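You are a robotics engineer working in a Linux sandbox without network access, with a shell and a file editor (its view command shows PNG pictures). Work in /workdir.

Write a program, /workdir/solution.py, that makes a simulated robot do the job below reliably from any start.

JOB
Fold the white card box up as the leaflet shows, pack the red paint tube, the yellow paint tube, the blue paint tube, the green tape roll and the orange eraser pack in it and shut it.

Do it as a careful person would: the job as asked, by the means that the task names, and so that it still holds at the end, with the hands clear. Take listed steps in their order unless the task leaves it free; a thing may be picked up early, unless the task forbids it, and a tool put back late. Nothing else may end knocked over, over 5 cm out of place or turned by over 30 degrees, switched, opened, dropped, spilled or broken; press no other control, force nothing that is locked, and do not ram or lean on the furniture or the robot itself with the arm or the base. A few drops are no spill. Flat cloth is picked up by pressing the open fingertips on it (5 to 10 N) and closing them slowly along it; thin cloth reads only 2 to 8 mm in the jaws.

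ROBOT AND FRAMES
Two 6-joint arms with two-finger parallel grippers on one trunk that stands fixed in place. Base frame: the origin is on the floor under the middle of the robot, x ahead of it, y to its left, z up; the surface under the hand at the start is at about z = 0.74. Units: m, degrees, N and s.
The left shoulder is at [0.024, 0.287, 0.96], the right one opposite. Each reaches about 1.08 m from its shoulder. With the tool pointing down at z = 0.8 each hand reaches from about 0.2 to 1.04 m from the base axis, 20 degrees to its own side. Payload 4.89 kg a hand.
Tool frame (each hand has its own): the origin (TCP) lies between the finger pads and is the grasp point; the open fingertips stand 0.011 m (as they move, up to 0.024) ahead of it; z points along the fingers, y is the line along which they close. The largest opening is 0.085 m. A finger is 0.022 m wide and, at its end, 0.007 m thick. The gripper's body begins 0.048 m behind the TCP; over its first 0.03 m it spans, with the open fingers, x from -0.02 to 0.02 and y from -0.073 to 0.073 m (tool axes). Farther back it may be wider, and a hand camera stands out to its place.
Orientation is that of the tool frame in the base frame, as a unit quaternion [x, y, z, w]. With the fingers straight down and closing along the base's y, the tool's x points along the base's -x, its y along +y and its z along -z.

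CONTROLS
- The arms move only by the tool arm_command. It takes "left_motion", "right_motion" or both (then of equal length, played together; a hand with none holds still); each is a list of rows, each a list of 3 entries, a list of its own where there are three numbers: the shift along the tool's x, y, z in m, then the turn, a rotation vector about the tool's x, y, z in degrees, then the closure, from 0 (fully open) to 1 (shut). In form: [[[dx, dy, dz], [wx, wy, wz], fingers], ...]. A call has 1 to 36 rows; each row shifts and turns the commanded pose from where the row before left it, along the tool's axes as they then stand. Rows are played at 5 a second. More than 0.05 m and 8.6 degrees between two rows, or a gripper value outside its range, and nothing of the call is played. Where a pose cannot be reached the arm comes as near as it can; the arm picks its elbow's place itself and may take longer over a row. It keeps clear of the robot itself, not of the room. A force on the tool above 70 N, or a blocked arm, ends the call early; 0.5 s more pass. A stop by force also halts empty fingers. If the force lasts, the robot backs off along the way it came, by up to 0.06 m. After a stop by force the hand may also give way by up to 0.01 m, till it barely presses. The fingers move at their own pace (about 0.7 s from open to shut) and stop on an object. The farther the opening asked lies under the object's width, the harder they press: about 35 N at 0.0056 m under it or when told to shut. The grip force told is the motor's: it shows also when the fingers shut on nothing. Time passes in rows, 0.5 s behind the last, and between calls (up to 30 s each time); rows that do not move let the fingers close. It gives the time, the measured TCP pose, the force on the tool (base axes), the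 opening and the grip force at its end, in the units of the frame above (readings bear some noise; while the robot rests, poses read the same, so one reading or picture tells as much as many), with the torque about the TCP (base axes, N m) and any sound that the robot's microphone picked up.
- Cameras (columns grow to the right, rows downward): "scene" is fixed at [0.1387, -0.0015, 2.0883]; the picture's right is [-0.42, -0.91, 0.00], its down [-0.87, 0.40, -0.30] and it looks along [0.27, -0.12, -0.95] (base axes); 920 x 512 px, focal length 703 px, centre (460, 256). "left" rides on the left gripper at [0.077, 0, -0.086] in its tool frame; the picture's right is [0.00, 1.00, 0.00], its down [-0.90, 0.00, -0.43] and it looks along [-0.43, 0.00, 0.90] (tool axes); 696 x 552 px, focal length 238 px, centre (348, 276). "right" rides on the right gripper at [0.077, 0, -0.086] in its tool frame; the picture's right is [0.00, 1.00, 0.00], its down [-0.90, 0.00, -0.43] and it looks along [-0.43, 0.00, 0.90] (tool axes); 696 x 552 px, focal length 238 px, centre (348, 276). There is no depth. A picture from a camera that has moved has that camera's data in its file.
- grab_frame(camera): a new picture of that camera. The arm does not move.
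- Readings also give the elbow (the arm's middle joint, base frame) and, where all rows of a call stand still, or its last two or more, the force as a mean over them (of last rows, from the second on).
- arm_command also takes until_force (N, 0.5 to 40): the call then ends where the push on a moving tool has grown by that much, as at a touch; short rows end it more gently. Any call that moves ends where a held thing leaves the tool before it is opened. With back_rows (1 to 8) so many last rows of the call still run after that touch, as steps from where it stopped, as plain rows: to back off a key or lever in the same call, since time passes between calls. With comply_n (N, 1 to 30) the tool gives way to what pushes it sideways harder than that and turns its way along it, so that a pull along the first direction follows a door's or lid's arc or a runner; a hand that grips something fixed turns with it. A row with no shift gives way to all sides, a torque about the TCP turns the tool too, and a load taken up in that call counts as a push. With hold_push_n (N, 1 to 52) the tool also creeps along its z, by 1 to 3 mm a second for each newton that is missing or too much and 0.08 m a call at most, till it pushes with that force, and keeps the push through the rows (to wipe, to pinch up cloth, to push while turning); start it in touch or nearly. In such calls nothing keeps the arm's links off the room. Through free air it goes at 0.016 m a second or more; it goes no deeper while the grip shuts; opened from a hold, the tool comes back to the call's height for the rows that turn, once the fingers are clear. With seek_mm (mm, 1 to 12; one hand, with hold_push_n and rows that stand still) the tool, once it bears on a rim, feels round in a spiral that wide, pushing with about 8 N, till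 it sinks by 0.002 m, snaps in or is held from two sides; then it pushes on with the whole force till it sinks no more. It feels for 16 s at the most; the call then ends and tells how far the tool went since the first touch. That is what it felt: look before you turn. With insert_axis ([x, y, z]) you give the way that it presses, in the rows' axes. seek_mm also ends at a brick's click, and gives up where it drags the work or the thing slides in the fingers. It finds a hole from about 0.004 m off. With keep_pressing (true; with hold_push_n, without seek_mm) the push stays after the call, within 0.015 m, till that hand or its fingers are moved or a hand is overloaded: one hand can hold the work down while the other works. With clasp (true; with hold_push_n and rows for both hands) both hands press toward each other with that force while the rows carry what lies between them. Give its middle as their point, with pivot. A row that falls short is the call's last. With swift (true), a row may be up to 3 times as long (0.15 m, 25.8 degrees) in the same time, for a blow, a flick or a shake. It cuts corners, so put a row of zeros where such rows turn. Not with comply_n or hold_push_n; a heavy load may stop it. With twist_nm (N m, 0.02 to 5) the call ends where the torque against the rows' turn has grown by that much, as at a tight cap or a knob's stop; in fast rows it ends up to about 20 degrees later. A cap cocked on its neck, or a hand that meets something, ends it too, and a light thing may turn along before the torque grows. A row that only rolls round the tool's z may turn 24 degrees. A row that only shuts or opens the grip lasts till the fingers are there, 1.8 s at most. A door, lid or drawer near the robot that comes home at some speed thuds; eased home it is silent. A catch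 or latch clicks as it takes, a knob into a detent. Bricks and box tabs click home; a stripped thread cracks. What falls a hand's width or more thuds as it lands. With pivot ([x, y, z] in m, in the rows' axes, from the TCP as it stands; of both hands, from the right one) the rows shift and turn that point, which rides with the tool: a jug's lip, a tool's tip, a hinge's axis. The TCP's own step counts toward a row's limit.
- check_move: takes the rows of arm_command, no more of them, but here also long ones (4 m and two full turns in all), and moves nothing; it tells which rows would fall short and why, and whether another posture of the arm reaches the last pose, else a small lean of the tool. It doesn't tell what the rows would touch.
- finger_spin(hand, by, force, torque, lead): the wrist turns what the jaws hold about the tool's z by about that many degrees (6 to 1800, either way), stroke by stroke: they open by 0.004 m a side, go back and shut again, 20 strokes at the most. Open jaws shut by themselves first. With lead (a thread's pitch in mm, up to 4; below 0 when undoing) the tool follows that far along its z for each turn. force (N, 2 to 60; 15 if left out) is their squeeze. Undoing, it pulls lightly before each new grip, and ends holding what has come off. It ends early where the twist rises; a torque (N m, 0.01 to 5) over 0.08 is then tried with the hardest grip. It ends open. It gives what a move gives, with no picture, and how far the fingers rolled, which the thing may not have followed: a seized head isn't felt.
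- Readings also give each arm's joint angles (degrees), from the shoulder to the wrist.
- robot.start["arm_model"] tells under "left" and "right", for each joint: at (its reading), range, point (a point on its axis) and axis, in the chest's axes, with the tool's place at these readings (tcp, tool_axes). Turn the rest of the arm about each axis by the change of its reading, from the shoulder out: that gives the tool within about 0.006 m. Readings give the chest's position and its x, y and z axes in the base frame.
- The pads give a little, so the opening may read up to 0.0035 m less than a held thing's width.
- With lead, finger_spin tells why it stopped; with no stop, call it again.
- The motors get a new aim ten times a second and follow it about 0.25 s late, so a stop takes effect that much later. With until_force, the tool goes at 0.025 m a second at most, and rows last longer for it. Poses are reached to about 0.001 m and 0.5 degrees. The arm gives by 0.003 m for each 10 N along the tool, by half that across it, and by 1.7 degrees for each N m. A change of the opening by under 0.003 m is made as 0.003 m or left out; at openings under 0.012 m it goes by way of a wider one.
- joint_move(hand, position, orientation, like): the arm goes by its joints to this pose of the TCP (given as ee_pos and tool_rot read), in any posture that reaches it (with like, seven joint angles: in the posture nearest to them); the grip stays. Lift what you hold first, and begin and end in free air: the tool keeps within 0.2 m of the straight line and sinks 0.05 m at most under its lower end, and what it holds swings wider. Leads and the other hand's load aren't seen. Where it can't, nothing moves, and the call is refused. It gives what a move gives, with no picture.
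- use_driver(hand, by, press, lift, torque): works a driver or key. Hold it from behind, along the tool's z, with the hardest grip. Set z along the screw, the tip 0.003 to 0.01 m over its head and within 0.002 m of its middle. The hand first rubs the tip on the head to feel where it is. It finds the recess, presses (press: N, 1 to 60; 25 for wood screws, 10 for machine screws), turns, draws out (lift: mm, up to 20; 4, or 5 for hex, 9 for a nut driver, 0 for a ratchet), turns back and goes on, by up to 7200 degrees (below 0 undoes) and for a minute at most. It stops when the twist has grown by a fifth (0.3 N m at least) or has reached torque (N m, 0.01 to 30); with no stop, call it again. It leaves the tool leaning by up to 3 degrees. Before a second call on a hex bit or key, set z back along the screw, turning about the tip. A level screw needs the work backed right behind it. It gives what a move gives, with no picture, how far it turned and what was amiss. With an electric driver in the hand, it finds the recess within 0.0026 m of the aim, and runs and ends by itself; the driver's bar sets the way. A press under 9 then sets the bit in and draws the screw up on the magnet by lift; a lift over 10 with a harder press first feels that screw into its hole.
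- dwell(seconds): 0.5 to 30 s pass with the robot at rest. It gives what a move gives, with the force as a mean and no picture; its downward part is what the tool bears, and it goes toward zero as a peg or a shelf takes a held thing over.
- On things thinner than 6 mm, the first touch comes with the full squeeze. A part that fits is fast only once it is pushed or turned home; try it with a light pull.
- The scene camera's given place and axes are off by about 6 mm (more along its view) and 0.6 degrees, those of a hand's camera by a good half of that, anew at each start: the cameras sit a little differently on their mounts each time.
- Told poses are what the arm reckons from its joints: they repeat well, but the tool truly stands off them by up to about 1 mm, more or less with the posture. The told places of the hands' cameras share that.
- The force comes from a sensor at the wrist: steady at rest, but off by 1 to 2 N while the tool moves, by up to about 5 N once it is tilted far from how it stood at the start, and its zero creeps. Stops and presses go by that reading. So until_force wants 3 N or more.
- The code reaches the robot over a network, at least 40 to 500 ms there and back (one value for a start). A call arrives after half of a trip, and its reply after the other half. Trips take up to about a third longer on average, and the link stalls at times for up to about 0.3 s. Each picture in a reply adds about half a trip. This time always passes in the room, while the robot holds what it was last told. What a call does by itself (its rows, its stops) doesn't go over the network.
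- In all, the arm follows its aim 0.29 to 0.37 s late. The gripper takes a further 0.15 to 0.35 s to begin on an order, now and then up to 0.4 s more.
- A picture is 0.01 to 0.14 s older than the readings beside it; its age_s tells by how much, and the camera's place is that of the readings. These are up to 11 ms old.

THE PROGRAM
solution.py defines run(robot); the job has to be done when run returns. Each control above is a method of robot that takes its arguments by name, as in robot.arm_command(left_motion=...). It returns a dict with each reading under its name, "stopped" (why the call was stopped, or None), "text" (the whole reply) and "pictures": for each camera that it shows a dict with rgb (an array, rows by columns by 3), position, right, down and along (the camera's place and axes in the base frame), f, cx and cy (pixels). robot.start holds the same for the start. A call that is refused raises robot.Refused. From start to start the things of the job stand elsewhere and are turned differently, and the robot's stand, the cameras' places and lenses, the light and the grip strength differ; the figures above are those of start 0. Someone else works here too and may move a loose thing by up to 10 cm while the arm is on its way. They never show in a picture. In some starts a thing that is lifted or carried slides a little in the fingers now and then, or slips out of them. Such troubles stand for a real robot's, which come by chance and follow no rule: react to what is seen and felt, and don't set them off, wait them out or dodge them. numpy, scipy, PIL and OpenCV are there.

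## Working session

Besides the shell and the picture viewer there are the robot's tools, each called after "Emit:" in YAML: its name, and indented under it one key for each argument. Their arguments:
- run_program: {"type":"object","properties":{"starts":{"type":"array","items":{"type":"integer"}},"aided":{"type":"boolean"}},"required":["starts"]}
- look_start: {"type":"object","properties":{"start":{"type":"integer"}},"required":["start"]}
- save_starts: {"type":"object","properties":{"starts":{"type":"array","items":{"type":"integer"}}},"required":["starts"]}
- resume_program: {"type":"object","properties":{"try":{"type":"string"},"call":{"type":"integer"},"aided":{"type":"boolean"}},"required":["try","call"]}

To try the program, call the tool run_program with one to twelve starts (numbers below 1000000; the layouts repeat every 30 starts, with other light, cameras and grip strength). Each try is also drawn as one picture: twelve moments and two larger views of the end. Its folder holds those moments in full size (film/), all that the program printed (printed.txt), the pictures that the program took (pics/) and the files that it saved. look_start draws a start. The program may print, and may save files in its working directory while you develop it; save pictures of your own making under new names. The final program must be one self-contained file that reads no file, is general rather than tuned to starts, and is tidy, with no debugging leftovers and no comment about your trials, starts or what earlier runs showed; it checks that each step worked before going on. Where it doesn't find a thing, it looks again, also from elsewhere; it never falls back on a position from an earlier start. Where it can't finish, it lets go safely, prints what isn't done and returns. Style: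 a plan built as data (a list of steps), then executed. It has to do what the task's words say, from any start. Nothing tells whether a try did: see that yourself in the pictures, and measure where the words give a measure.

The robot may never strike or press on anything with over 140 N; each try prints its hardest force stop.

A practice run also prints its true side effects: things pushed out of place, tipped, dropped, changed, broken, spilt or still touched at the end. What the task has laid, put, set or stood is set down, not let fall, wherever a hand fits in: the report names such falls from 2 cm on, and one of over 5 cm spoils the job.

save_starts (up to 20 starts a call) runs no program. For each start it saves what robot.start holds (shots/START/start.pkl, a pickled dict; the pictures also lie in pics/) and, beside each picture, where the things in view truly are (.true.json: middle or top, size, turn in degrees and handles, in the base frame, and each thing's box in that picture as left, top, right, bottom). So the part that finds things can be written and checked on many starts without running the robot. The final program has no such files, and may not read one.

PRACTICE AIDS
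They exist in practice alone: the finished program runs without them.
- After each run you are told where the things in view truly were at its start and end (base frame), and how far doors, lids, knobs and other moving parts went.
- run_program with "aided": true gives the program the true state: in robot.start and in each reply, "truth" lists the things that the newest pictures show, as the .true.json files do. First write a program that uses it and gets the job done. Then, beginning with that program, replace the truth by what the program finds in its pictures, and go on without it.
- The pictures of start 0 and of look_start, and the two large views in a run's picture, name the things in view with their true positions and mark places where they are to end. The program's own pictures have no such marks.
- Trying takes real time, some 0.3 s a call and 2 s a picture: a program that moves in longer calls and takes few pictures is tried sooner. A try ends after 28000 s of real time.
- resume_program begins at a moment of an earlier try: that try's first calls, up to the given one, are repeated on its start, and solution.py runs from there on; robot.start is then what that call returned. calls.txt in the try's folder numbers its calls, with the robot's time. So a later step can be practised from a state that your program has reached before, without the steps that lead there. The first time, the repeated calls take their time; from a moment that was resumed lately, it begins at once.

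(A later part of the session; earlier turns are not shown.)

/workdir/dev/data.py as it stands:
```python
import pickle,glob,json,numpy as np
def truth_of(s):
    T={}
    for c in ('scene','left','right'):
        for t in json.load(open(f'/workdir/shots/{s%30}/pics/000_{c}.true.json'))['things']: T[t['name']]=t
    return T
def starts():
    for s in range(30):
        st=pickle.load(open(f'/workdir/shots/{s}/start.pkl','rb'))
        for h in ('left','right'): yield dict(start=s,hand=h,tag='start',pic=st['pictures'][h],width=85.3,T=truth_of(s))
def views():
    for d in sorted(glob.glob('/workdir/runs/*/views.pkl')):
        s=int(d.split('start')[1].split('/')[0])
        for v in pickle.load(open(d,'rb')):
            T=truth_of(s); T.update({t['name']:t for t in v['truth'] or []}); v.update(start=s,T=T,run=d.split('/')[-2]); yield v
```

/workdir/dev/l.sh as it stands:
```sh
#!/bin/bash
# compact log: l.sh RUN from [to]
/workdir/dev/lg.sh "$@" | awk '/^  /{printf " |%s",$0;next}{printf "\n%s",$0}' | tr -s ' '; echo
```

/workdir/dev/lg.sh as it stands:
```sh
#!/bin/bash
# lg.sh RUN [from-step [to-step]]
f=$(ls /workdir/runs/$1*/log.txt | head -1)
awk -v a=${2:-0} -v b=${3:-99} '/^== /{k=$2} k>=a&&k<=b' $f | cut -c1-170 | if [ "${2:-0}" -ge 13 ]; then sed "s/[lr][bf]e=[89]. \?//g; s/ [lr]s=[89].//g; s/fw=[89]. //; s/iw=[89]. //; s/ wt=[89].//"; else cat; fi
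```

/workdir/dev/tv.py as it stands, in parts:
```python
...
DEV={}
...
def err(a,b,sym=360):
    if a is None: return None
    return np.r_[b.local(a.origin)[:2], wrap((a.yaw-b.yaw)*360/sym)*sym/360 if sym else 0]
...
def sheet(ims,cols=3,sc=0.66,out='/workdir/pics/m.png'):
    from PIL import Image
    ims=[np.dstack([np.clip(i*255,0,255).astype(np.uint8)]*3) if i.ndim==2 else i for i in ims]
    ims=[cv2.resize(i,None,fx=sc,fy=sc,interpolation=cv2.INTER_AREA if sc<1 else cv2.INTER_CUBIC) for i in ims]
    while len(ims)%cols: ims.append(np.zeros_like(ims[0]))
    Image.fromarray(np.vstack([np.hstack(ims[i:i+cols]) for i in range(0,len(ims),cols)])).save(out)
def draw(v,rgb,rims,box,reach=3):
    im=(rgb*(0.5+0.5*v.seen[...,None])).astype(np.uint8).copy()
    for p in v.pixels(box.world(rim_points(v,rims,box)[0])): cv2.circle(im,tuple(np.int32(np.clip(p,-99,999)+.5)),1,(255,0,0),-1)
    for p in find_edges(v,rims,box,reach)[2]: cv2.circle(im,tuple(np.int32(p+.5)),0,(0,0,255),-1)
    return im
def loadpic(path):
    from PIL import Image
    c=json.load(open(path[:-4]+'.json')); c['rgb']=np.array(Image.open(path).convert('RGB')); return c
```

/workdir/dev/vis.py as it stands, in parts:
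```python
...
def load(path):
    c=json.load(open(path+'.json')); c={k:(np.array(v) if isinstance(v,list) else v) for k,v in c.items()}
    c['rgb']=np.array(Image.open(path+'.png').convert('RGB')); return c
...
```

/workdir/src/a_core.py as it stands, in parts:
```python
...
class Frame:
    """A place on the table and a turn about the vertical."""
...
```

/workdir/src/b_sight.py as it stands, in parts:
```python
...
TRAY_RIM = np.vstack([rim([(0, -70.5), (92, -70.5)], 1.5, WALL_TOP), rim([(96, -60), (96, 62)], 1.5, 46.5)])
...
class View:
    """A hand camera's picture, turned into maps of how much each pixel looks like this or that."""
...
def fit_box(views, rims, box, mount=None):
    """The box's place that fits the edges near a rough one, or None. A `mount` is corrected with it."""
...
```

```bash
cd /workdir; dev/l.sh 065_start29 11 11 | cut -c1-200 | sed 's/[lr][bf]e=[89]. //g' | head -24; for s in 0 2 10 16; do echo "# $s"; dev/l.sh 065_start$s 14 16 | grep "first\|back |\|over\|resist\|pulled\|FAILED\|\] r tip" | cut -c1-190 | sed 's/ [lr] tip([^)]*) e([^)]*)//g' | head -14; done
```

```text
== 11 fold and lock the front wall @call 163 t=310
[167] sight n100/105 eig22 bare0.00 bloat-0.08 rms0.21 | true (1.1 0.6 0.6) ls=81 rs=81
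[170] hold left l tip(38.1 0.7 6.9) e(-0.4 0.6 11.1) F(0.4 4.4 24.8) w0.0
[172] sight n90/105 eig20 bare0.00 bloat-0.11 rms0.25 | true (0.6 0.6 0.6) ls=81 rs=81
[174] feel 3.5 r tip(0.1 -174.7 -0.1) e(0.1 -2.7 0.4) F(0.3 -7.2 0.4) w0.0
[174] hinge [ 0. -68.2 1.5]
[175] first r tip(-0.2 -160.5 42.2) e(-0.3 -3.3 2.8) F(-1.8 -9.1 2.3) w0.0 | true (0.6 0.6 0.6) fw=13 iw=14 rs=81 wt=16
[177] second r tip(0.2 -139.2 56.4) e(0.2 0.1 0.2) F(0.1 -1.6 -0.1) w0.0 | true (0.6 0.6 -0.4) iw=-1 rs=81 wt=6
[179] lifted r tip(0.4 -118.3 69.7) e(0.4 0.6 -0.7) F(-0.1 -1.5 -0.2) w0.0 | true (0.6 0.6 -0.4) iw=-1 rs=81 wt=6
[181] ajar 1.3 | true (0.6 0.6 -0.4) iw=-1 rs=81 wt=6
[183] front up r tip(-23.5 -77.6 81.0) e(0.6 -0.6 0.6) F(-0.2 -1.0 0.1) w0.0 | true (0.6 0.6 0.6) iw=-1 rs=81 wt=6
[184] rolled r tip(-23.1 -40.0 56.6) e(1.0 -0.2 0.6) F(-0.2 -0.6 0.4) w0.0 | true (0.6 0.6 0.6) ls=81 rs=81 wt=6
[185] straddled r tip(-23.6 -56.4 3.4) e(0.6 -1.0 0.7) F(-0.1 -0.3 0.2) w31.7 | true (0.6 0.6 0.6) iw=-1 ls=81 rs=81 wt=6
[186] closing r tip(-24.0 -58.2 5.9) e(0.1 -0.8 0.4) F(-0.2 0.1 -0.3) w26.2 0.0 | true (0.6 0.6 0.6) iw=-1 ls=81 rs=81 wt=6
[187] closing r tip(-23.7 -59.5 6.1) e(0.4 -0.1 0.6) F(-0.0 0.1 0.1) w22.4 0.1 | true (0.6 0.6 0.6) iw=-1 ls=81 rs=81 wt=6
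[188] closing r tip(-23.5 -61.9 5.6) e(0.6 -0.5 0.1) F(-0.1 0.1 0.0) w18.2 0.0 | true (0.6 0.6 0.6) iw=-1 ls=81 rs=81 wt=6
[189] closing r tip(-23.8 -63.7 6.4) e(0.4 -0.8 0.9) F(-0.2 0.1 0.0) w15.7 0.0 | true (0.6 0.6 0.6) iw=-1 ls=81 rs=81 wt=6
[190] closing r tip(-23.7 -64.7 6.4) e(0.5 -0.3 0.9) F(-0.4 0.2 -0.1) w12.5 0.0 | true (0.6 0.6 0.6) iw=-1 ls=81 rs=81 wt=6
[191] closing r tip(-23.9 -66.3 6.1) e(0.3 -0.3 0.6) F(-0.1 0.2 -0.2) w9.0 0.0 | true (0.6 0.6 0.6) iw=-1 ls=81 rs=81 wt=6
[192] closing r tip(-23.4 -66.1 5.7) e(0.7 -0.1 0.2) F(-0.3 0.4 0.0) w6.1 0.0 | true (0.6 0.6 0.6) iw=-1 ls=81 rs=81 wt=6
[193] waited r tip(-23.4 -66.1 5.7) e(0.7 -0.1 0.2) F(-0.2 0.2 0.0) w6.1 | true (0.8 -0.4 0.6) iw=-1 ls=81 rs=81 wt=6
[194] opened r tip(-23.6 -65.8 62.1) e(0.5 -0.8 0.1) F(0.1 -0.1 -0.5) w0.0 | true (0.8 -0.4 0.6) iw=-1 ls=81 rs=81 wt=6
[195] pressed r tip(-23.6 -65.6 41.4) e(0.5 -0.6 0.4) F(-0.2 0.2 0.6) w0.0 | true (0.8 -0.4 0.6) iw=-1 ls=81 rs=81 wt=6
# 0
[228] first F(-0.3 7.9 2.1) w0.0 | true (-0.7 -0.4 0.3) bw=1 lf=8
[232] back | true (-0.7 -0.4 0.3) bw=24 lf=1
[238] pulled F(0.5 -0.3 -6.2) w3.2 F(-1.9 -4.8 31.5) w0.0 | true (0.3 0.7 -0.7) bw=60 l=32 lf=-2
[240] F(4.5 1.9 -5.1) w3.6 | true (-0.7 0.6 0.3) bw=82 l=26 lf=-6
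[248] over F(-2.4 -1.7 0.0) w0.0 F(1.1 1.8 0.1) w3.2 | true (2.3 -4.3 0.3) tilt1 bw=52 llw=166 l=38 rlw=1
[250] resistance [-2.1 -0.5 0.2] | true (0.3 -6.3 0.3) bw=53 llw=98 l=37 rlw=1
[250] FAILED the wing slipped off the finger
[269] pulled F(-2.1 -1.2 -6.0) w2.9 F(-1.8 -3.3 30.7) w0.0 | true (0.3 0.7 0.3) bw=63 l=27
[276] over F(-2.3 -2.4 -0.2) w0.0 F(1.4 1.0 -0.3) w3.2 | true (-0.6 -3.4 -0.7) bw=54 llw=166 l=36 rlw=1
[278] resistance [-2. -1.4 0.1] | true (-0.6 -4.4 -0.7) bw=54 llw=100 l=36 rlw=1
[287] over F(2.2 -2.6 -0.3) w0.0 F(-2.5 1.2 0.2) w3.2 | true (-1.6 -3.4 0.3) tilt1 bw=53 llw=100 l=38 rlw=164
[289] resistance [ 3.9 -2.4 0.7] | true (-0.6 -5.4 0.3) tilt1 bw=53 llw=100 l=37 rlw=97
# 2
[191] first F(0.3 8.8 3.8) w0.0 | true (0.7 -1.2 -0.3) bw=1 lf=4
[195] back | true (0.7 -1.2 -0.3) bw=24 lf=1
[199] FAILED the lid is not between the fingers
[219] pulled F(0.8 0.5 -3.7) w3.1 F(-2.1 -1.6 30.1) w0.0 | true (1.4 -0.4 -0.2) bw=65 l=25
[221] F(-2.2 6.7 -3.5) w3.1 | true (1.4 -0.4 -0.2) bw=91 l=15 lf=-3
[229] over F(-2.5 -1.0 0.0) w0.0 F(1.7 2.4 0.8) w3.1 | true (3.4 2.6 -0.2) bw=65 llw=164 l=25 
[231] resistance [-3.2 -0.6 -0.1] | true (1.4 3.6 -0.2) bw=67 llw=97 l=23
[231] FAILED the wing slipped off the finger
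[250] pulled F(0.1 -2.1 -6.6) w3.1 F(-0.7 0.1 31.9) w0.0 | true (1.6 0.5 -0.2) bw=68 l=21 lf=1
[257] over F(-2.2 -1.4 -0.5) w0.0 F(1.2 2.2 0.4) w3.1 | true (1.7 5.5 -0.2) bw=68 llw=165 l=22
[259] resistance [-2.9 -1.2 -0.2] | true (1.6 4.5 -0.2) bw=68 llw=99 l=22
[268] over F(0.7 -0.7 0.3) w0.0 F(-1.7 1.3 0.4) w3.1 | true (0.7 5.5 0.8) bw=68 llw=99 l=22 rlw=165
[270] resistance [ 1.9 -0.9 0.3] | true (1.6 3.5 -0.2) bw=68 llw=99 l=22 rlw=97
[270] FAILED the wing slipped off the finger
# 10
[222] first F(-0.1 9.2 3.8) w0.0 | true (-1.8 0.4 -0.5) bw=4 lf=4
[226] back | true (-1.8 0.4 -0.5) bw=22 lf=1
[232] pulled F(0.6 1.3 -3.1) w2.9 F(1.2 -4.4 32.5) w0.0 | true (-1.8 1.4 -0.5) bw=64 l=26
[234] F(-2.1 5.3 -3.6) w3.5 | true (-1.8 1.4 -0.5) bw=91 l=16 lf=-3
[242] over F(-2.1 -2.7 0.6) w0.0 F(2.8 2.3 -0.1) w3.3 | true (0.2 2.4 -0.5) bw=64 llw=167 l=26
[244] resistance [-2.6 -2.7 0. ] | true (-0.8 1.4 0.5) bw=64 llw=98 l=25
[253] over F(2.7 -2.2 -0.9) w0.0 F(-2.5 1.7 1.3) w3.3 | true (-1.8 3.4 0.5) bw=64 llw=98 l=26 rlw=163
[255] resistance [ 2.5 -2.7 -0.3] | true (-0.8 2.4 0.5) bw=65 llw=98 l=25 rlw=96
# 16
[181] first F(1.8 7.8 2.9) w0.0 | true (-2.2 -3.0 0.4) bw=3 lf=3
[185] back | true (-1.2 -3.0 0.4) bw=17 lf=1
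[189] FAILED the lid is not between the fingers
[217] back | true (-0.9 -3.6 0.6) bw=19 lf=1
[223] pulled F(2.1 -1.3 -8.1) w3.2 F(-1.8 -3.3 28.3) w0.0 | true (-1.9 -3.6 0.6) bw=59 l=30
[225] F(4.9 2.5 -8.1) w3.6 | true (-1.9 -3.6 0.6) bw=85 l=22 lf=-4
[233] over F(-2.4 -2.2 -0.3) w0.0 F(2.9 1.3 0.0) w3.2 | true (7.2 -9.6 -0.4) tilt3 bw=44 llw=164 l=46
[235] resistance [-2.7 -1.7 -0.2] | true (6.2 -10.6 -0.4) tilt3 bw=45 llw=97 l=45
[244] over F(2.5 -2.5 -1.0) w0.0 F(-2.1 1.2 0.3) w3.2 | true (2.2 -7.6 0.6) tilt1 bw=48 llw=97 l=42 rlw=164
[246] resistance [ 2.6 -1.3 0.1] | true (3.2 -9.6 0.6) tilt1 bw=48 llw=97 l=42 rlw=97
```

```bash
cd /workdir; cat dev/mont.py | head -30; ls runs/065_start0/pics | tail -5; ls runs/065_start24/pics | tail -12; python3 dev/mont.py 065_start0 -1 f11 s=0.8
```

```text
import sys,glob
from PIL import Image
# usage: mont.py RUNPREFIX i j k ... (indices into sorted pics; f3 = film frame 3) [s=scale]
d=glob.glob(f'/workdir/runs/{sys.argv[1]}*')[0]
P=sorted(glob.glob(d+'/pics/*.png')); F=sorted(glob.glob(d+'/film/*.png'))
sc=1.0; cols=2; fs=[]
for a in sys.argv[2:]:
    if a.startswith('s='): sc=float(a[2:])
    elif a.startswith('c='): cols=int(a[2:])
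    elif a[0]=='f': fs.append(F[int(a[1:])])
    else: fs.append(P[int(a)])
ims=[Image.open(f).convert('RGB') for f in fs]; ims=[i.resize((int(i.width*sc),int(i.height*sc)),Image.LANCZOS) for i in ims]
w=max(i.width for i in ims); h=max(i.height for i in ims); cols=min(cols,len(ims))
W=Image.new('RGB',(w*cols,h*((len(ims)+cols-1)//cols)))
for k,i in enumerate(ims): W.paste(i,((k%cols)*w,(k//cols)*h))
W.save('/workdir/pics/m.png'); print([f.split('/')[-1] for f in fs],len(P))
601_right.png
606_right.json
606_right.png
623_right.json
623_right.png
630_right.json
630_right.png
633_right.json
633_right.png
638_right.json
638_right.png
641_right.json
641_right.png
645_right.json
645_right.png
650_right.json
650_right.png
['623_right.png', '11_1110s.png'] 92
```

View /workdir/pics/m.png

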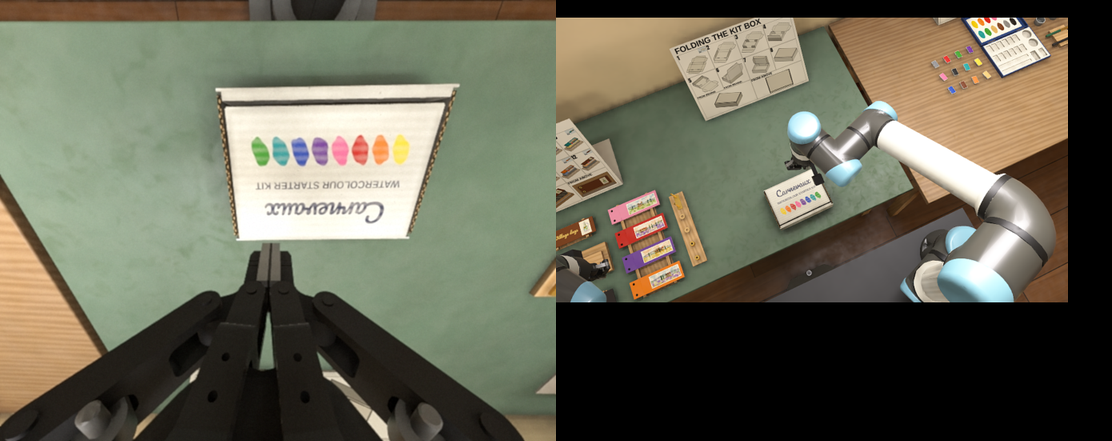

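```bash
cd /workdir
for s in 24 0 2; do dev/l.sh 065_start$s 15 18 | grep "sight\|FAILED" | cut -c1-100 | head -14; echo; done | sed 's/bare0.00 //'; grep -h "taken" runs/065*/log.txt | awk '{print $NF}' | sort -n | uniq | tr '\n' ' '
```

```text
[221] FAILED the lid gave way instead of the wing
[229] sight n59/80 eig12 bloat-2.67 rms0.10 | true (5.5 3.6 -0.3) bw=41 l=28
[233] sight n58/80 eig12 bloat-2.80 rms0.04 | true (5.4 4.3 -0.3) l=28
[238] sight n36/80 eig5 bloat-2.83 rms0.25 | true (4.8 4.4 -0.8) bw=41
[264] FAILED the lid gave way instead of the wing
[272] sight n72/80 eig15 bloat1.20 rms0.17 | true (-0.1 -1.2 0.0) llw=94 l=28
[276] sight n72/80 eig15 bloat1.03 rms0.12 | true (0.0 -0.9 -0.1) l=28
[281] sight n48/80 eig6 bloat1.01 rms0.12 | true (0.3 -0.0 0.1) bw=41
[328] sight n0/0 eig0 bloat-0.00 rms0.00
[328] FAILED the box is not where it was
[352] sight n80/80 eig15 bloat1.64 rms0.19 | true (0.7 -0.8 0.5) bw=39 llw=93 l=24

[250] FAILED the wing slipped off the finger
[258] sight n72/80 eig15 bloat1.29 rms0.15 | true (0.6 -0.4 0.5) llw=98 l=27
[263] sight n53/80 eig8 bloat1.00 rms0.11 | true (0.3 0.7 0.3) bw=42
[321] sight n66/74 eig13 bloat1.25 rms0.18 | true (0.8 -1.0 -0.1) bw=41 llw=100 l=21

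[231] FAILED the wing slipped off the finger
[239] sight n72/80 eig15 bloat0.78 rms0.13 | true (2.2 -1.5 -0.1) bw=43
[244] sight n51/80 eig7 bloat0.62 rms0.16 | true (1.6 -1.5 -0.2) bw=43
[270] FAILED the wing slipped off the finger
[278] sight n73/80 eig15 bloat0.28 rms0.19 | true (1.5 -0.8 -0.8) bw=43
[283] sight n55/80 eig9 bloat0.21 rms0.15 | true (0.7 -0.8 -0.5) bw=43
[298] FAILED the wing slipped off the finger
[306] sight n72/80 eig15 bloat0.18 rms0.23 | true (0.9 -1.3 -0.4) bw=44
[311] sight n53/80 eig8 bloat0.34 rms0.18 | true (0.9 -1.5 -0.3) bw=44
[358] sight n73/73 eig13 bloat0.51 rms0.17 | true (1.4 -1.3 -0.4) bw=46 llw=99 l=14

16.0 16.2 16.4 16.6 16.8 16.9 17.0 17.5 20.6 20.9 21.0 21.1 21.5 29.3 29.8 29.9 30.5 30.7 30.8 30.9 31.4 31.5 31.6 31.7 32.0 
```

```bash
cd /workdir; cat dev/tv.py; sed -n '228,234p;327,329p' runs/065_start24/calls.txt; ls runs/065_start24/pics/*.png | xargs -n1 basename | tr '\n' ' '; grep -c grab_frame runs/065_start24/calls.txt; awk '$4=="grab_frame"{n++; printf "%s:%d ", $1, n-1}' runs/065_start24/calls.txt
```

```text
import sys,time; sys.path.insert(0,'/workdir/dev')
from data import *
DEV={}
exec(open('/workdir/src/a_core.py').read()+open('/workdir/src/b_sight.py').read())
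np.set_printoptions(precision=1,suppress=True,linewidth=170)
def tf(t): return Frame([t['centre'][0]*1000,t['centre'][1]*1000,740],t['yaw'])
def err(a,b,sym=360):
    if a is None: return None
    return np.r_[b.local(a.origin)[:2], wrap((a.yaw-b.yaw)*360/sym)*sym/360 if sym else 0]
def mk(v,mount=None,tint=None): return View(v['pic'],v['width'],table_tint(v['pic']['rgb']) if tint is None else tint,np.zeros(6) if mount is None else mount)
def sheet(ims,cols=3,sc=0.66,out='/workdir/pics/m.png'):
    from PIL import Image
    ims=[np.dstack([np.clip(i*255,0,255).astype(np.uint8)]*3) if i.ndim==2 else i for i in ims]
    ims=[cv2.resize(i,None,fx=sc,fy=sc,interpolation=cv2.INTER_AREA if sc<1 else cv2.INTER_CUBIC) for i in ims]
    while len(ims)%cols: ims.append(np.zeros_like(ims[0]))
    Image.fromarray(np.vstack([np.hstack(ims[i:i+cols]) for i in range(0,len(ims),cols)])).save(out)
def draw(v,rgb,rims,box,reach=3):
    im=(rgb*(0.5+0.5*v.seen[...,None])).astype(np.uint8).copy()
    for p in v.pixels(box.world(rim_points(v,rims,box)[0])): cv2.circle(im,tuple(np.int32(np.clip(p,-99,999)+.5)),1,(255,0,0),-1)
    for p in find_edges(v,rims,box,reach)[2]: cv2.circle(im,tuple(np.int32(p+.5)),0,(0,0,255),-1)
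    return im
def loadpic(path):
    from PIL import Image
    c=json.load(open(path[:-4]+'.json')); c['rgb']=np.array(Image.open(path).convert('RGB')); return c
228 517.6 s dwell
229 517.9 s grab_frame
230 519.5 s arm_command
231 521.4 s arm_command
232 522.7 s dwell
233 522.9 s grab_frame
234 524.7 s arm_command
327 737.6 s dwell
328 737.8 s grab_frame
329 742.0 s arm_command
000_left.png 000_right.png 000_scene.png 003_left.png 006_right.png 010_left.png 014_left.png 018_left.png 022_right.png 025_right.png 029_right.png 033_left.png 035_right.png 040_right.png 044_right.png 057_right.png 061_right.png 067_right.png 086_left.png 091_left.png 114_left.png 123_left.png 128_right.png 134_right.png 141_right.png 150_right.png 155_right.png 160_right.png 192_left.png 194_right.png 198_left.png 205_left.png 209_right.png 214_right.png 234_right.png 240_right.png 272_right.png 277_right.png 282_right.png 319_left.png 323_left.png 328_left.png 359_left.png 361_right.png 366_left.png 369_left.png 378_left.png 385_left.png 388_right.png 392_left.png 395_left.png 403_left.png 409_left.png 414_left.png 416_right.png 420_left.png 423_left.png 433_left.png 435_right.png 440_left.png 443_left.png 452_left.png 458_left.png 462_left.png 464_right.png 469_left.png 472_left.png 481_left.png 487_left.png 491_left.png 493_right.png 498_right.png 501_right.png 510_right.png 516_right.png 520_left.png 522_right.png 527_right.png 530_right.png 540_left.png 542_right.png 546_right.png 549_right.png 559_right.png 565_right.png 569_left.png 572_left.png 575_left.png 578_left.png 582_left.png 584_right.png 587_left.png 589_right.png 593_left.png 595_right.png 598_right.png 601_right.png 606_right.png 625_right.png 630_right.png 633_right.png 638_right.png 641_right.png 645_right.png 650_right.png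 102
3:0 5:1 8:2 11:3 14:4 17:5 20:6 23:7 26:8 28:9 32:10 35:11 45:12 48:13 53:14 66:15 71:16 88:17 96:18 100:19 105:20 111:21 119:22 123:23 128:24 156:25 158:26 161:27 168:28 171:29 176:30 194:31 199:32 229:33 233:34 238:35 272:36 276:37 281:38 310:39 312:40 316:41 319:42 328:43 335:44 337:45 341:46 344:47 352:48 358:49 362:50 364:51 368:52 371:53 381:54 383:55 387:56 390:57 399:58 405:59 409:60 411:61 415:62 418:63 427:64 433:65 437:66 439:67 443:68 446:69 455:70 461:71 465:72 467:73 471:74 474:75 484:76 486:77 490:78 493:79 502:80 508:81 512:82 515:83 518:84 521:85 525:86 527:87 530:88 532:89 535:90 537:91 540:92 543:93 548:94 566:95 571:96 574:97 579:98 582:99 586:100 591:101 
```

```bash
cd /workdir/dev; cat > /tmp/x.py <<'E'
from tv import *
import glob,pickle
d='/workdir/runs/065_start24'
P=sorted(glob.glob(d+'/pics/*.png'))
S=pickle.load(open(d+'/states.pkl','rb'))
ims=[]
for idx,k,h,w in ((36,15,'right',13),(46,18,'left',24)):
    n,st,aimed=pickle.loads(S[k]); box=Frame(*st['box'][1:])
    pic=loadpic(P[idx]); v=View(pic,w,st['tints'][h],st['mounts'][h])
    b=fit_box([v],TRAY_RIM,box); print(P[idx],box.origin,box.yaw,b and err(b,box),DEV['fit'])
    ims+=[draw(v,pic['rgb'],TRAY_RIM,b or box,6)]
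sheet(ims,2,1.0)
E
PYTHONPATH=/workdir/dev:$PYTHONPATH python3 /tmp/x.py
```

```text
/workdir/runs/065_start24/pics/272_right.png [485.5  57.4 740. ] 270.18008028811823 [ 4.9 -8.2  0.1] n59/80 eig12 bare0.00 bloat-2.66 rms0.11
/workdir/runs/065_start24/pics/378_left.png [470.   65.3 740. ] 269.9419233650811 None n35/80 eig5 bare0.35 bloat0.00 rms0.12
```

View /workdir/pics/m.png

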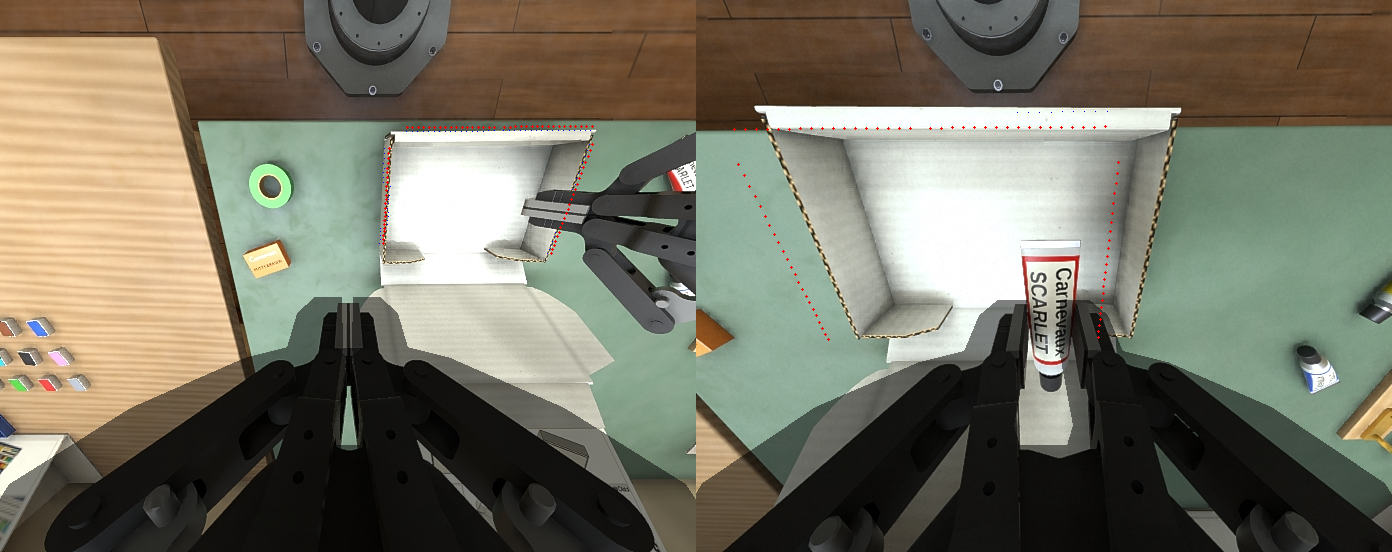

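```bash
cd /workdir; cat src/a_core.py; wc -l src/*.py
```

```text
"""Folds a mailer box from its flat blank, packs five things in it and shuts it.

Lengths are in mm and angles in degrees. The box's own frame has its origin under the middle of
its floor, with x towards its right side and y towards its lid.
"""
from collections import namedtuple

import cv2
import numpy as np
from scipy.optimize import least_squares
from scipy.spatial import KDTree
from scipy.spatial.transform import Rotation

HANDS = ("left", "right")
AHEAD, LEFT, UP = np.eye(3)
SHOULDER = {"left": np.array([24.0, 287.0, 0.0]), "right": np.array([24.0, -287.0, 0.0])}
FULL_OPENING = 85.3
HALF_TIP = 11.0
FINGER = 6.7
ROLL_LIMIT = 160.0


class Setback(Exception):
    """A step did not have the effect that it should have."""


def require(condition, complaint):
    if not condition:
        raise Setback(complaint)


# ---------------------------------------------------------------------------------------- geometry

def vec(*parts):
    return np.array(parts, float)


def unit(v):
    return np.asarray(v, float) / np.linalg.norm(v)


def sin(degrees):
    return np.sin(np.radians(degrees))


def cos(degrees):
    return np.cos(np.radians(degrees))


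def wrap(degrees):
    return (degrees + 180.0) % 360.0 - 180.0


def heading(v):
    return np.degrees(np.arctan2(v[1], v[0]))


def level(degrees):
    return vec(cos(degrees), sin(degrees), 0)


def turn(axis, degrees):
    return Rotation.from_rotvec(unit(axis) * np.radians(degrees)).as_matrix()


def angle_between(a, b):
    return np.degrees(Rotation.from_matrix(a.T @ b).magnitude())


class Frame:
    """A place on the table and a turn about the vertical."""

    def __init__(self, origin, yaw):
        self.origin, self.yaw, self.R = np.asarray(origin, float), float(yaw), turn(UP, yaw)

    def at(self, x, y, z=0.0):
        return self.origin + self.along(x, y, z)

    def along(self, x, y, z=0.0):
        return self.R @ vec(x, y, z)

    def world(self, points):
        return self.origin + np.asarray(points, float) @ self.R.T

    def local(self, points):
        return (np.asarray(points, float) - self.origin) @ self.R

    def gap(self, other, reach):
        """How far a point within `reach` of the origin may differ between the two frames."""
        return np.linalg.norm((self.origin - other.origin)[:2]) + reach * np.radians(abs(wrap(self.yaw - other.yaw)))


# -------------------------------------------------------------------------------------------- arms

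Way = namedtuple("Way", "place axes opening")


def other(hand):
    return HANDS[hand == "left"]


def own_side(hand):
    return LEFT if hand == "left" else -LEFT


def aim(fingers, camera):
    """Tool axes with the fingers along one direction and the camera on the side of the other."""
    z = unit(fingers)
    x = unit(camera - z * np.dot(z, camera))
    return np.column_stack([x, np.cross(z, x), z])


def upright(camera):
    return aim(-UP, camera)


def leaning(away, lean, camera):
    return aim(-sin(lean) * away - cos(lean) * UP, camera)


def tip_length(opening):
    return 24.2 - 61.0 * (1 - np.sqrt(1 - ((opening / 2 - 5) / 61.0) ** 2))


def way(point, axes, opening=0.0, offset=(0.0, 0.0)):
    """The waypoint that puts a point of the fingertips' end plane on `point`."""
    return Way(point - axes @ vec(*offset, tip_length(opening)), axes, opening)


def touch(point, axes, toward):
    """The waypoint that puts on `point` the corner of the shut fingertips that is foremost `toward`."""
    return way(point, axes, 0.0, np.sign(np.round(axes.T @ toward, 2))[:2] * (HALF_TIP, FINGER))


def shifted(waypoint, by):
    return waypoint._replace(place=waypoint.place + by)


def roll(hand, place, axes):
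    """The last joint's angle: how far the camera stands round from facing the hand's shoulder."""
    camera = Rotation.align_vectors([-UP], [axes[:, 2]])[0].apply(axes[:, 0])
    return wrap(heading(camera) - heading(SHOULDER[hand] - place))


class Arms:
    """Both arms, driven through waypoints in the base frame."""

    def __init__(self, robot):
        self.robot, self.state, self.clicks = robot, robot.start, 0
        self.aimed = {hand: Way(*self.pose(hand), min(self.width(hand), FULL_OPENING)) for hand in HANDS}

    def pose(self, hand):
        return (1000 * np.array(self.state[hand + "_ee_pos"]),
                Rotation.from_quat(self.state[hand + "_tool_rot"]).as_matrix())

    def here(self, hand):
        return Way(*self.pose(hand), self.aimed[hand].opening)

    def tip(self, hand):
        place, axes = self.pose(hand)
        return place + axes[:, 2] * tip_length(self.width(hand))

    def width(self, hand):
        return 1000 * self.state[hand + "_width"]

    def grips(self, hand):
        return self.state[hand + "_finger_force"] > 1.5

    def force(self, hand):
        return np.array(self.state[hand + "_contact_force"])

    def _take(self, reply):
        self.state = reply
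        self.clicks += reply["text"].partition("heard")[2].partition("\n")[0].count("click")

    def wait(self, seconds):
        self._take(self.robot.dwell(seconds=seconds))

    def steady_force(self, hand, seconds=0.6):
        self.wait(seconds)
        return self.force(hand)

    def _rows(self, paths, speed, spin):
        now = {hand: self.aimed[hand] for hand in paths}
        rows = {hand: [] for hand in paths}
        for i in range(max(map(len, paths.values()))):
            goal = {hand: path[min(i, len(path) - 1)] for hand, path in paths.items()}
            count = max(int(np.ceil(max(5 * np.linalg.norm(goal[hand].place - now[hand].place) / speed,
                                        5 * angle_between(now[hand].axes, goal[hand].axes) / spin, 0.5)))
                        for hand in paths)
            for hand in paths:
                a, b = now[hand], goal[hand]
                twist = Rotation.from_matrix(a.axes.T @ b.axes).as_rotvec()
                rows[hand] += [Way(a.place + (b.place - a.place) * t, a.axes @ Rotation.from_rotvec(twist * t).as_matrix(),
                                   a.opening + (b.opening - a.opening) * t) for t in np.arange(1, count + 1) / count]
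            now = goal
        return rows

    def _play(self, rows, options):
        motion = {}
        for hand, ways in rows.items():
            motion[hand + "_motion"] = [
                [(a.axes.T @ (b.place - a.place) / 1000).tolist(),
                 Rotation.from_matrix(a.axes.T @ b.axes).as_rotvec(degrees=True).tolist(),
                 float(np.clip(1 - b.opening / FULL_OPENING, 0, 1))] for a, b in zip([self.aimed[hand]] + ways, ways)]
        self._take(self.robot.arm_command(**motion, **options))
        stop = self.state["stopped"] or ("out of reach" if "short by" in self.state["text"] else None)
        for hand, ways in rows.items():
            self.aimed[hand] = Way(*self.pose(hand), ways[-1].opening) if stop else ways[-1]
        return stop

    def _off_aim(self, hand):
        return np.linalg.norm(self.aimed[hand].place - self.pose(hand)[0])

    def _lost_aim(self, hand):
        """Whether a hand stands farther off its aim than the force on it explains."""
        return self._off_aim(hand) > 3 + np.linalg.norm(self.force(hand)) / 2

    def attempt(self, paths, speed=230.0, spin=42.0, loaded=False, **options):
        """Plays a path for each hand and tells why they stopped early, if they did.

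        A free hand starts from where it is; a `loaded` one from the aim that it is pushed off.
        A stop also ends the push of a hand that stands still, so that push is taken up again."""
        for hand in paths:
            if self._lost_aim(hand) or not loaded and self._off_aim(hand) < 2:
                self.aimed[hand] = self.here(hand)
        rows = self._rows(paths, speed, spin)
        for first in range(0, max(map(len, rows.values())), 36):
            stop = self._play({hand: ways[first:first + 36] for hand, ways in rows.items()}, options)
            if stop:
                for hand in set(HANDS) - set(paths):
                    if self._lost_aim(hand):
                        note("restore", hand)  #DEV
                        self.attempt({hand: [self.aimed[hand]]}, speed=30)
                return stop
        return None

    def move(self, paths, **options):
        """Plays the paths to their end. Card that slips from between the fingers is no reason to stop."""
        stop = self.attempt(paths, **options)
        if stop and "left the tool" in stop:
            nearest = {hand: int(np.argmin([np.linalg.norm(w.place - self.pose(hand)[0]) for w in path]))
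                       for hand, path in paths.items()}
            stop = self.attempt({hand: path[nearest[hand]:] for hand, path in paths.items()}, **options)
        require(not stop, f"a move was stopped: {stop}")

    def route(self, hand, goal):
        """Two waypoints to `goal` that turn the wrist the way round that it can go."""
        place, axes = self.pose(hand)
        middle = (place + goal.place) / 2
        halfway = (roll(hand, place, axes) + roll(hand, goal.place, goal.axes)) / 2
        camera = level(heading(SHOULDER[hand] - middle) + halfway)
        return [Way(middle, aim(axes[:, 2] + goal.axes[:, 2], camera), goal.opening), goal]

    def travel(self, goals, **options):
        self.move({hand: self.route(hand, goal) for hand, goal in goals.items()}, **options)


  258 src/a_core.py
  327 src/b_sight.py
   16 src/build.py
  830 src/c_job.py
   17 src/collect.py
   55 src/d_plan.py
   59 src/z_dev.py
 1562 total
```

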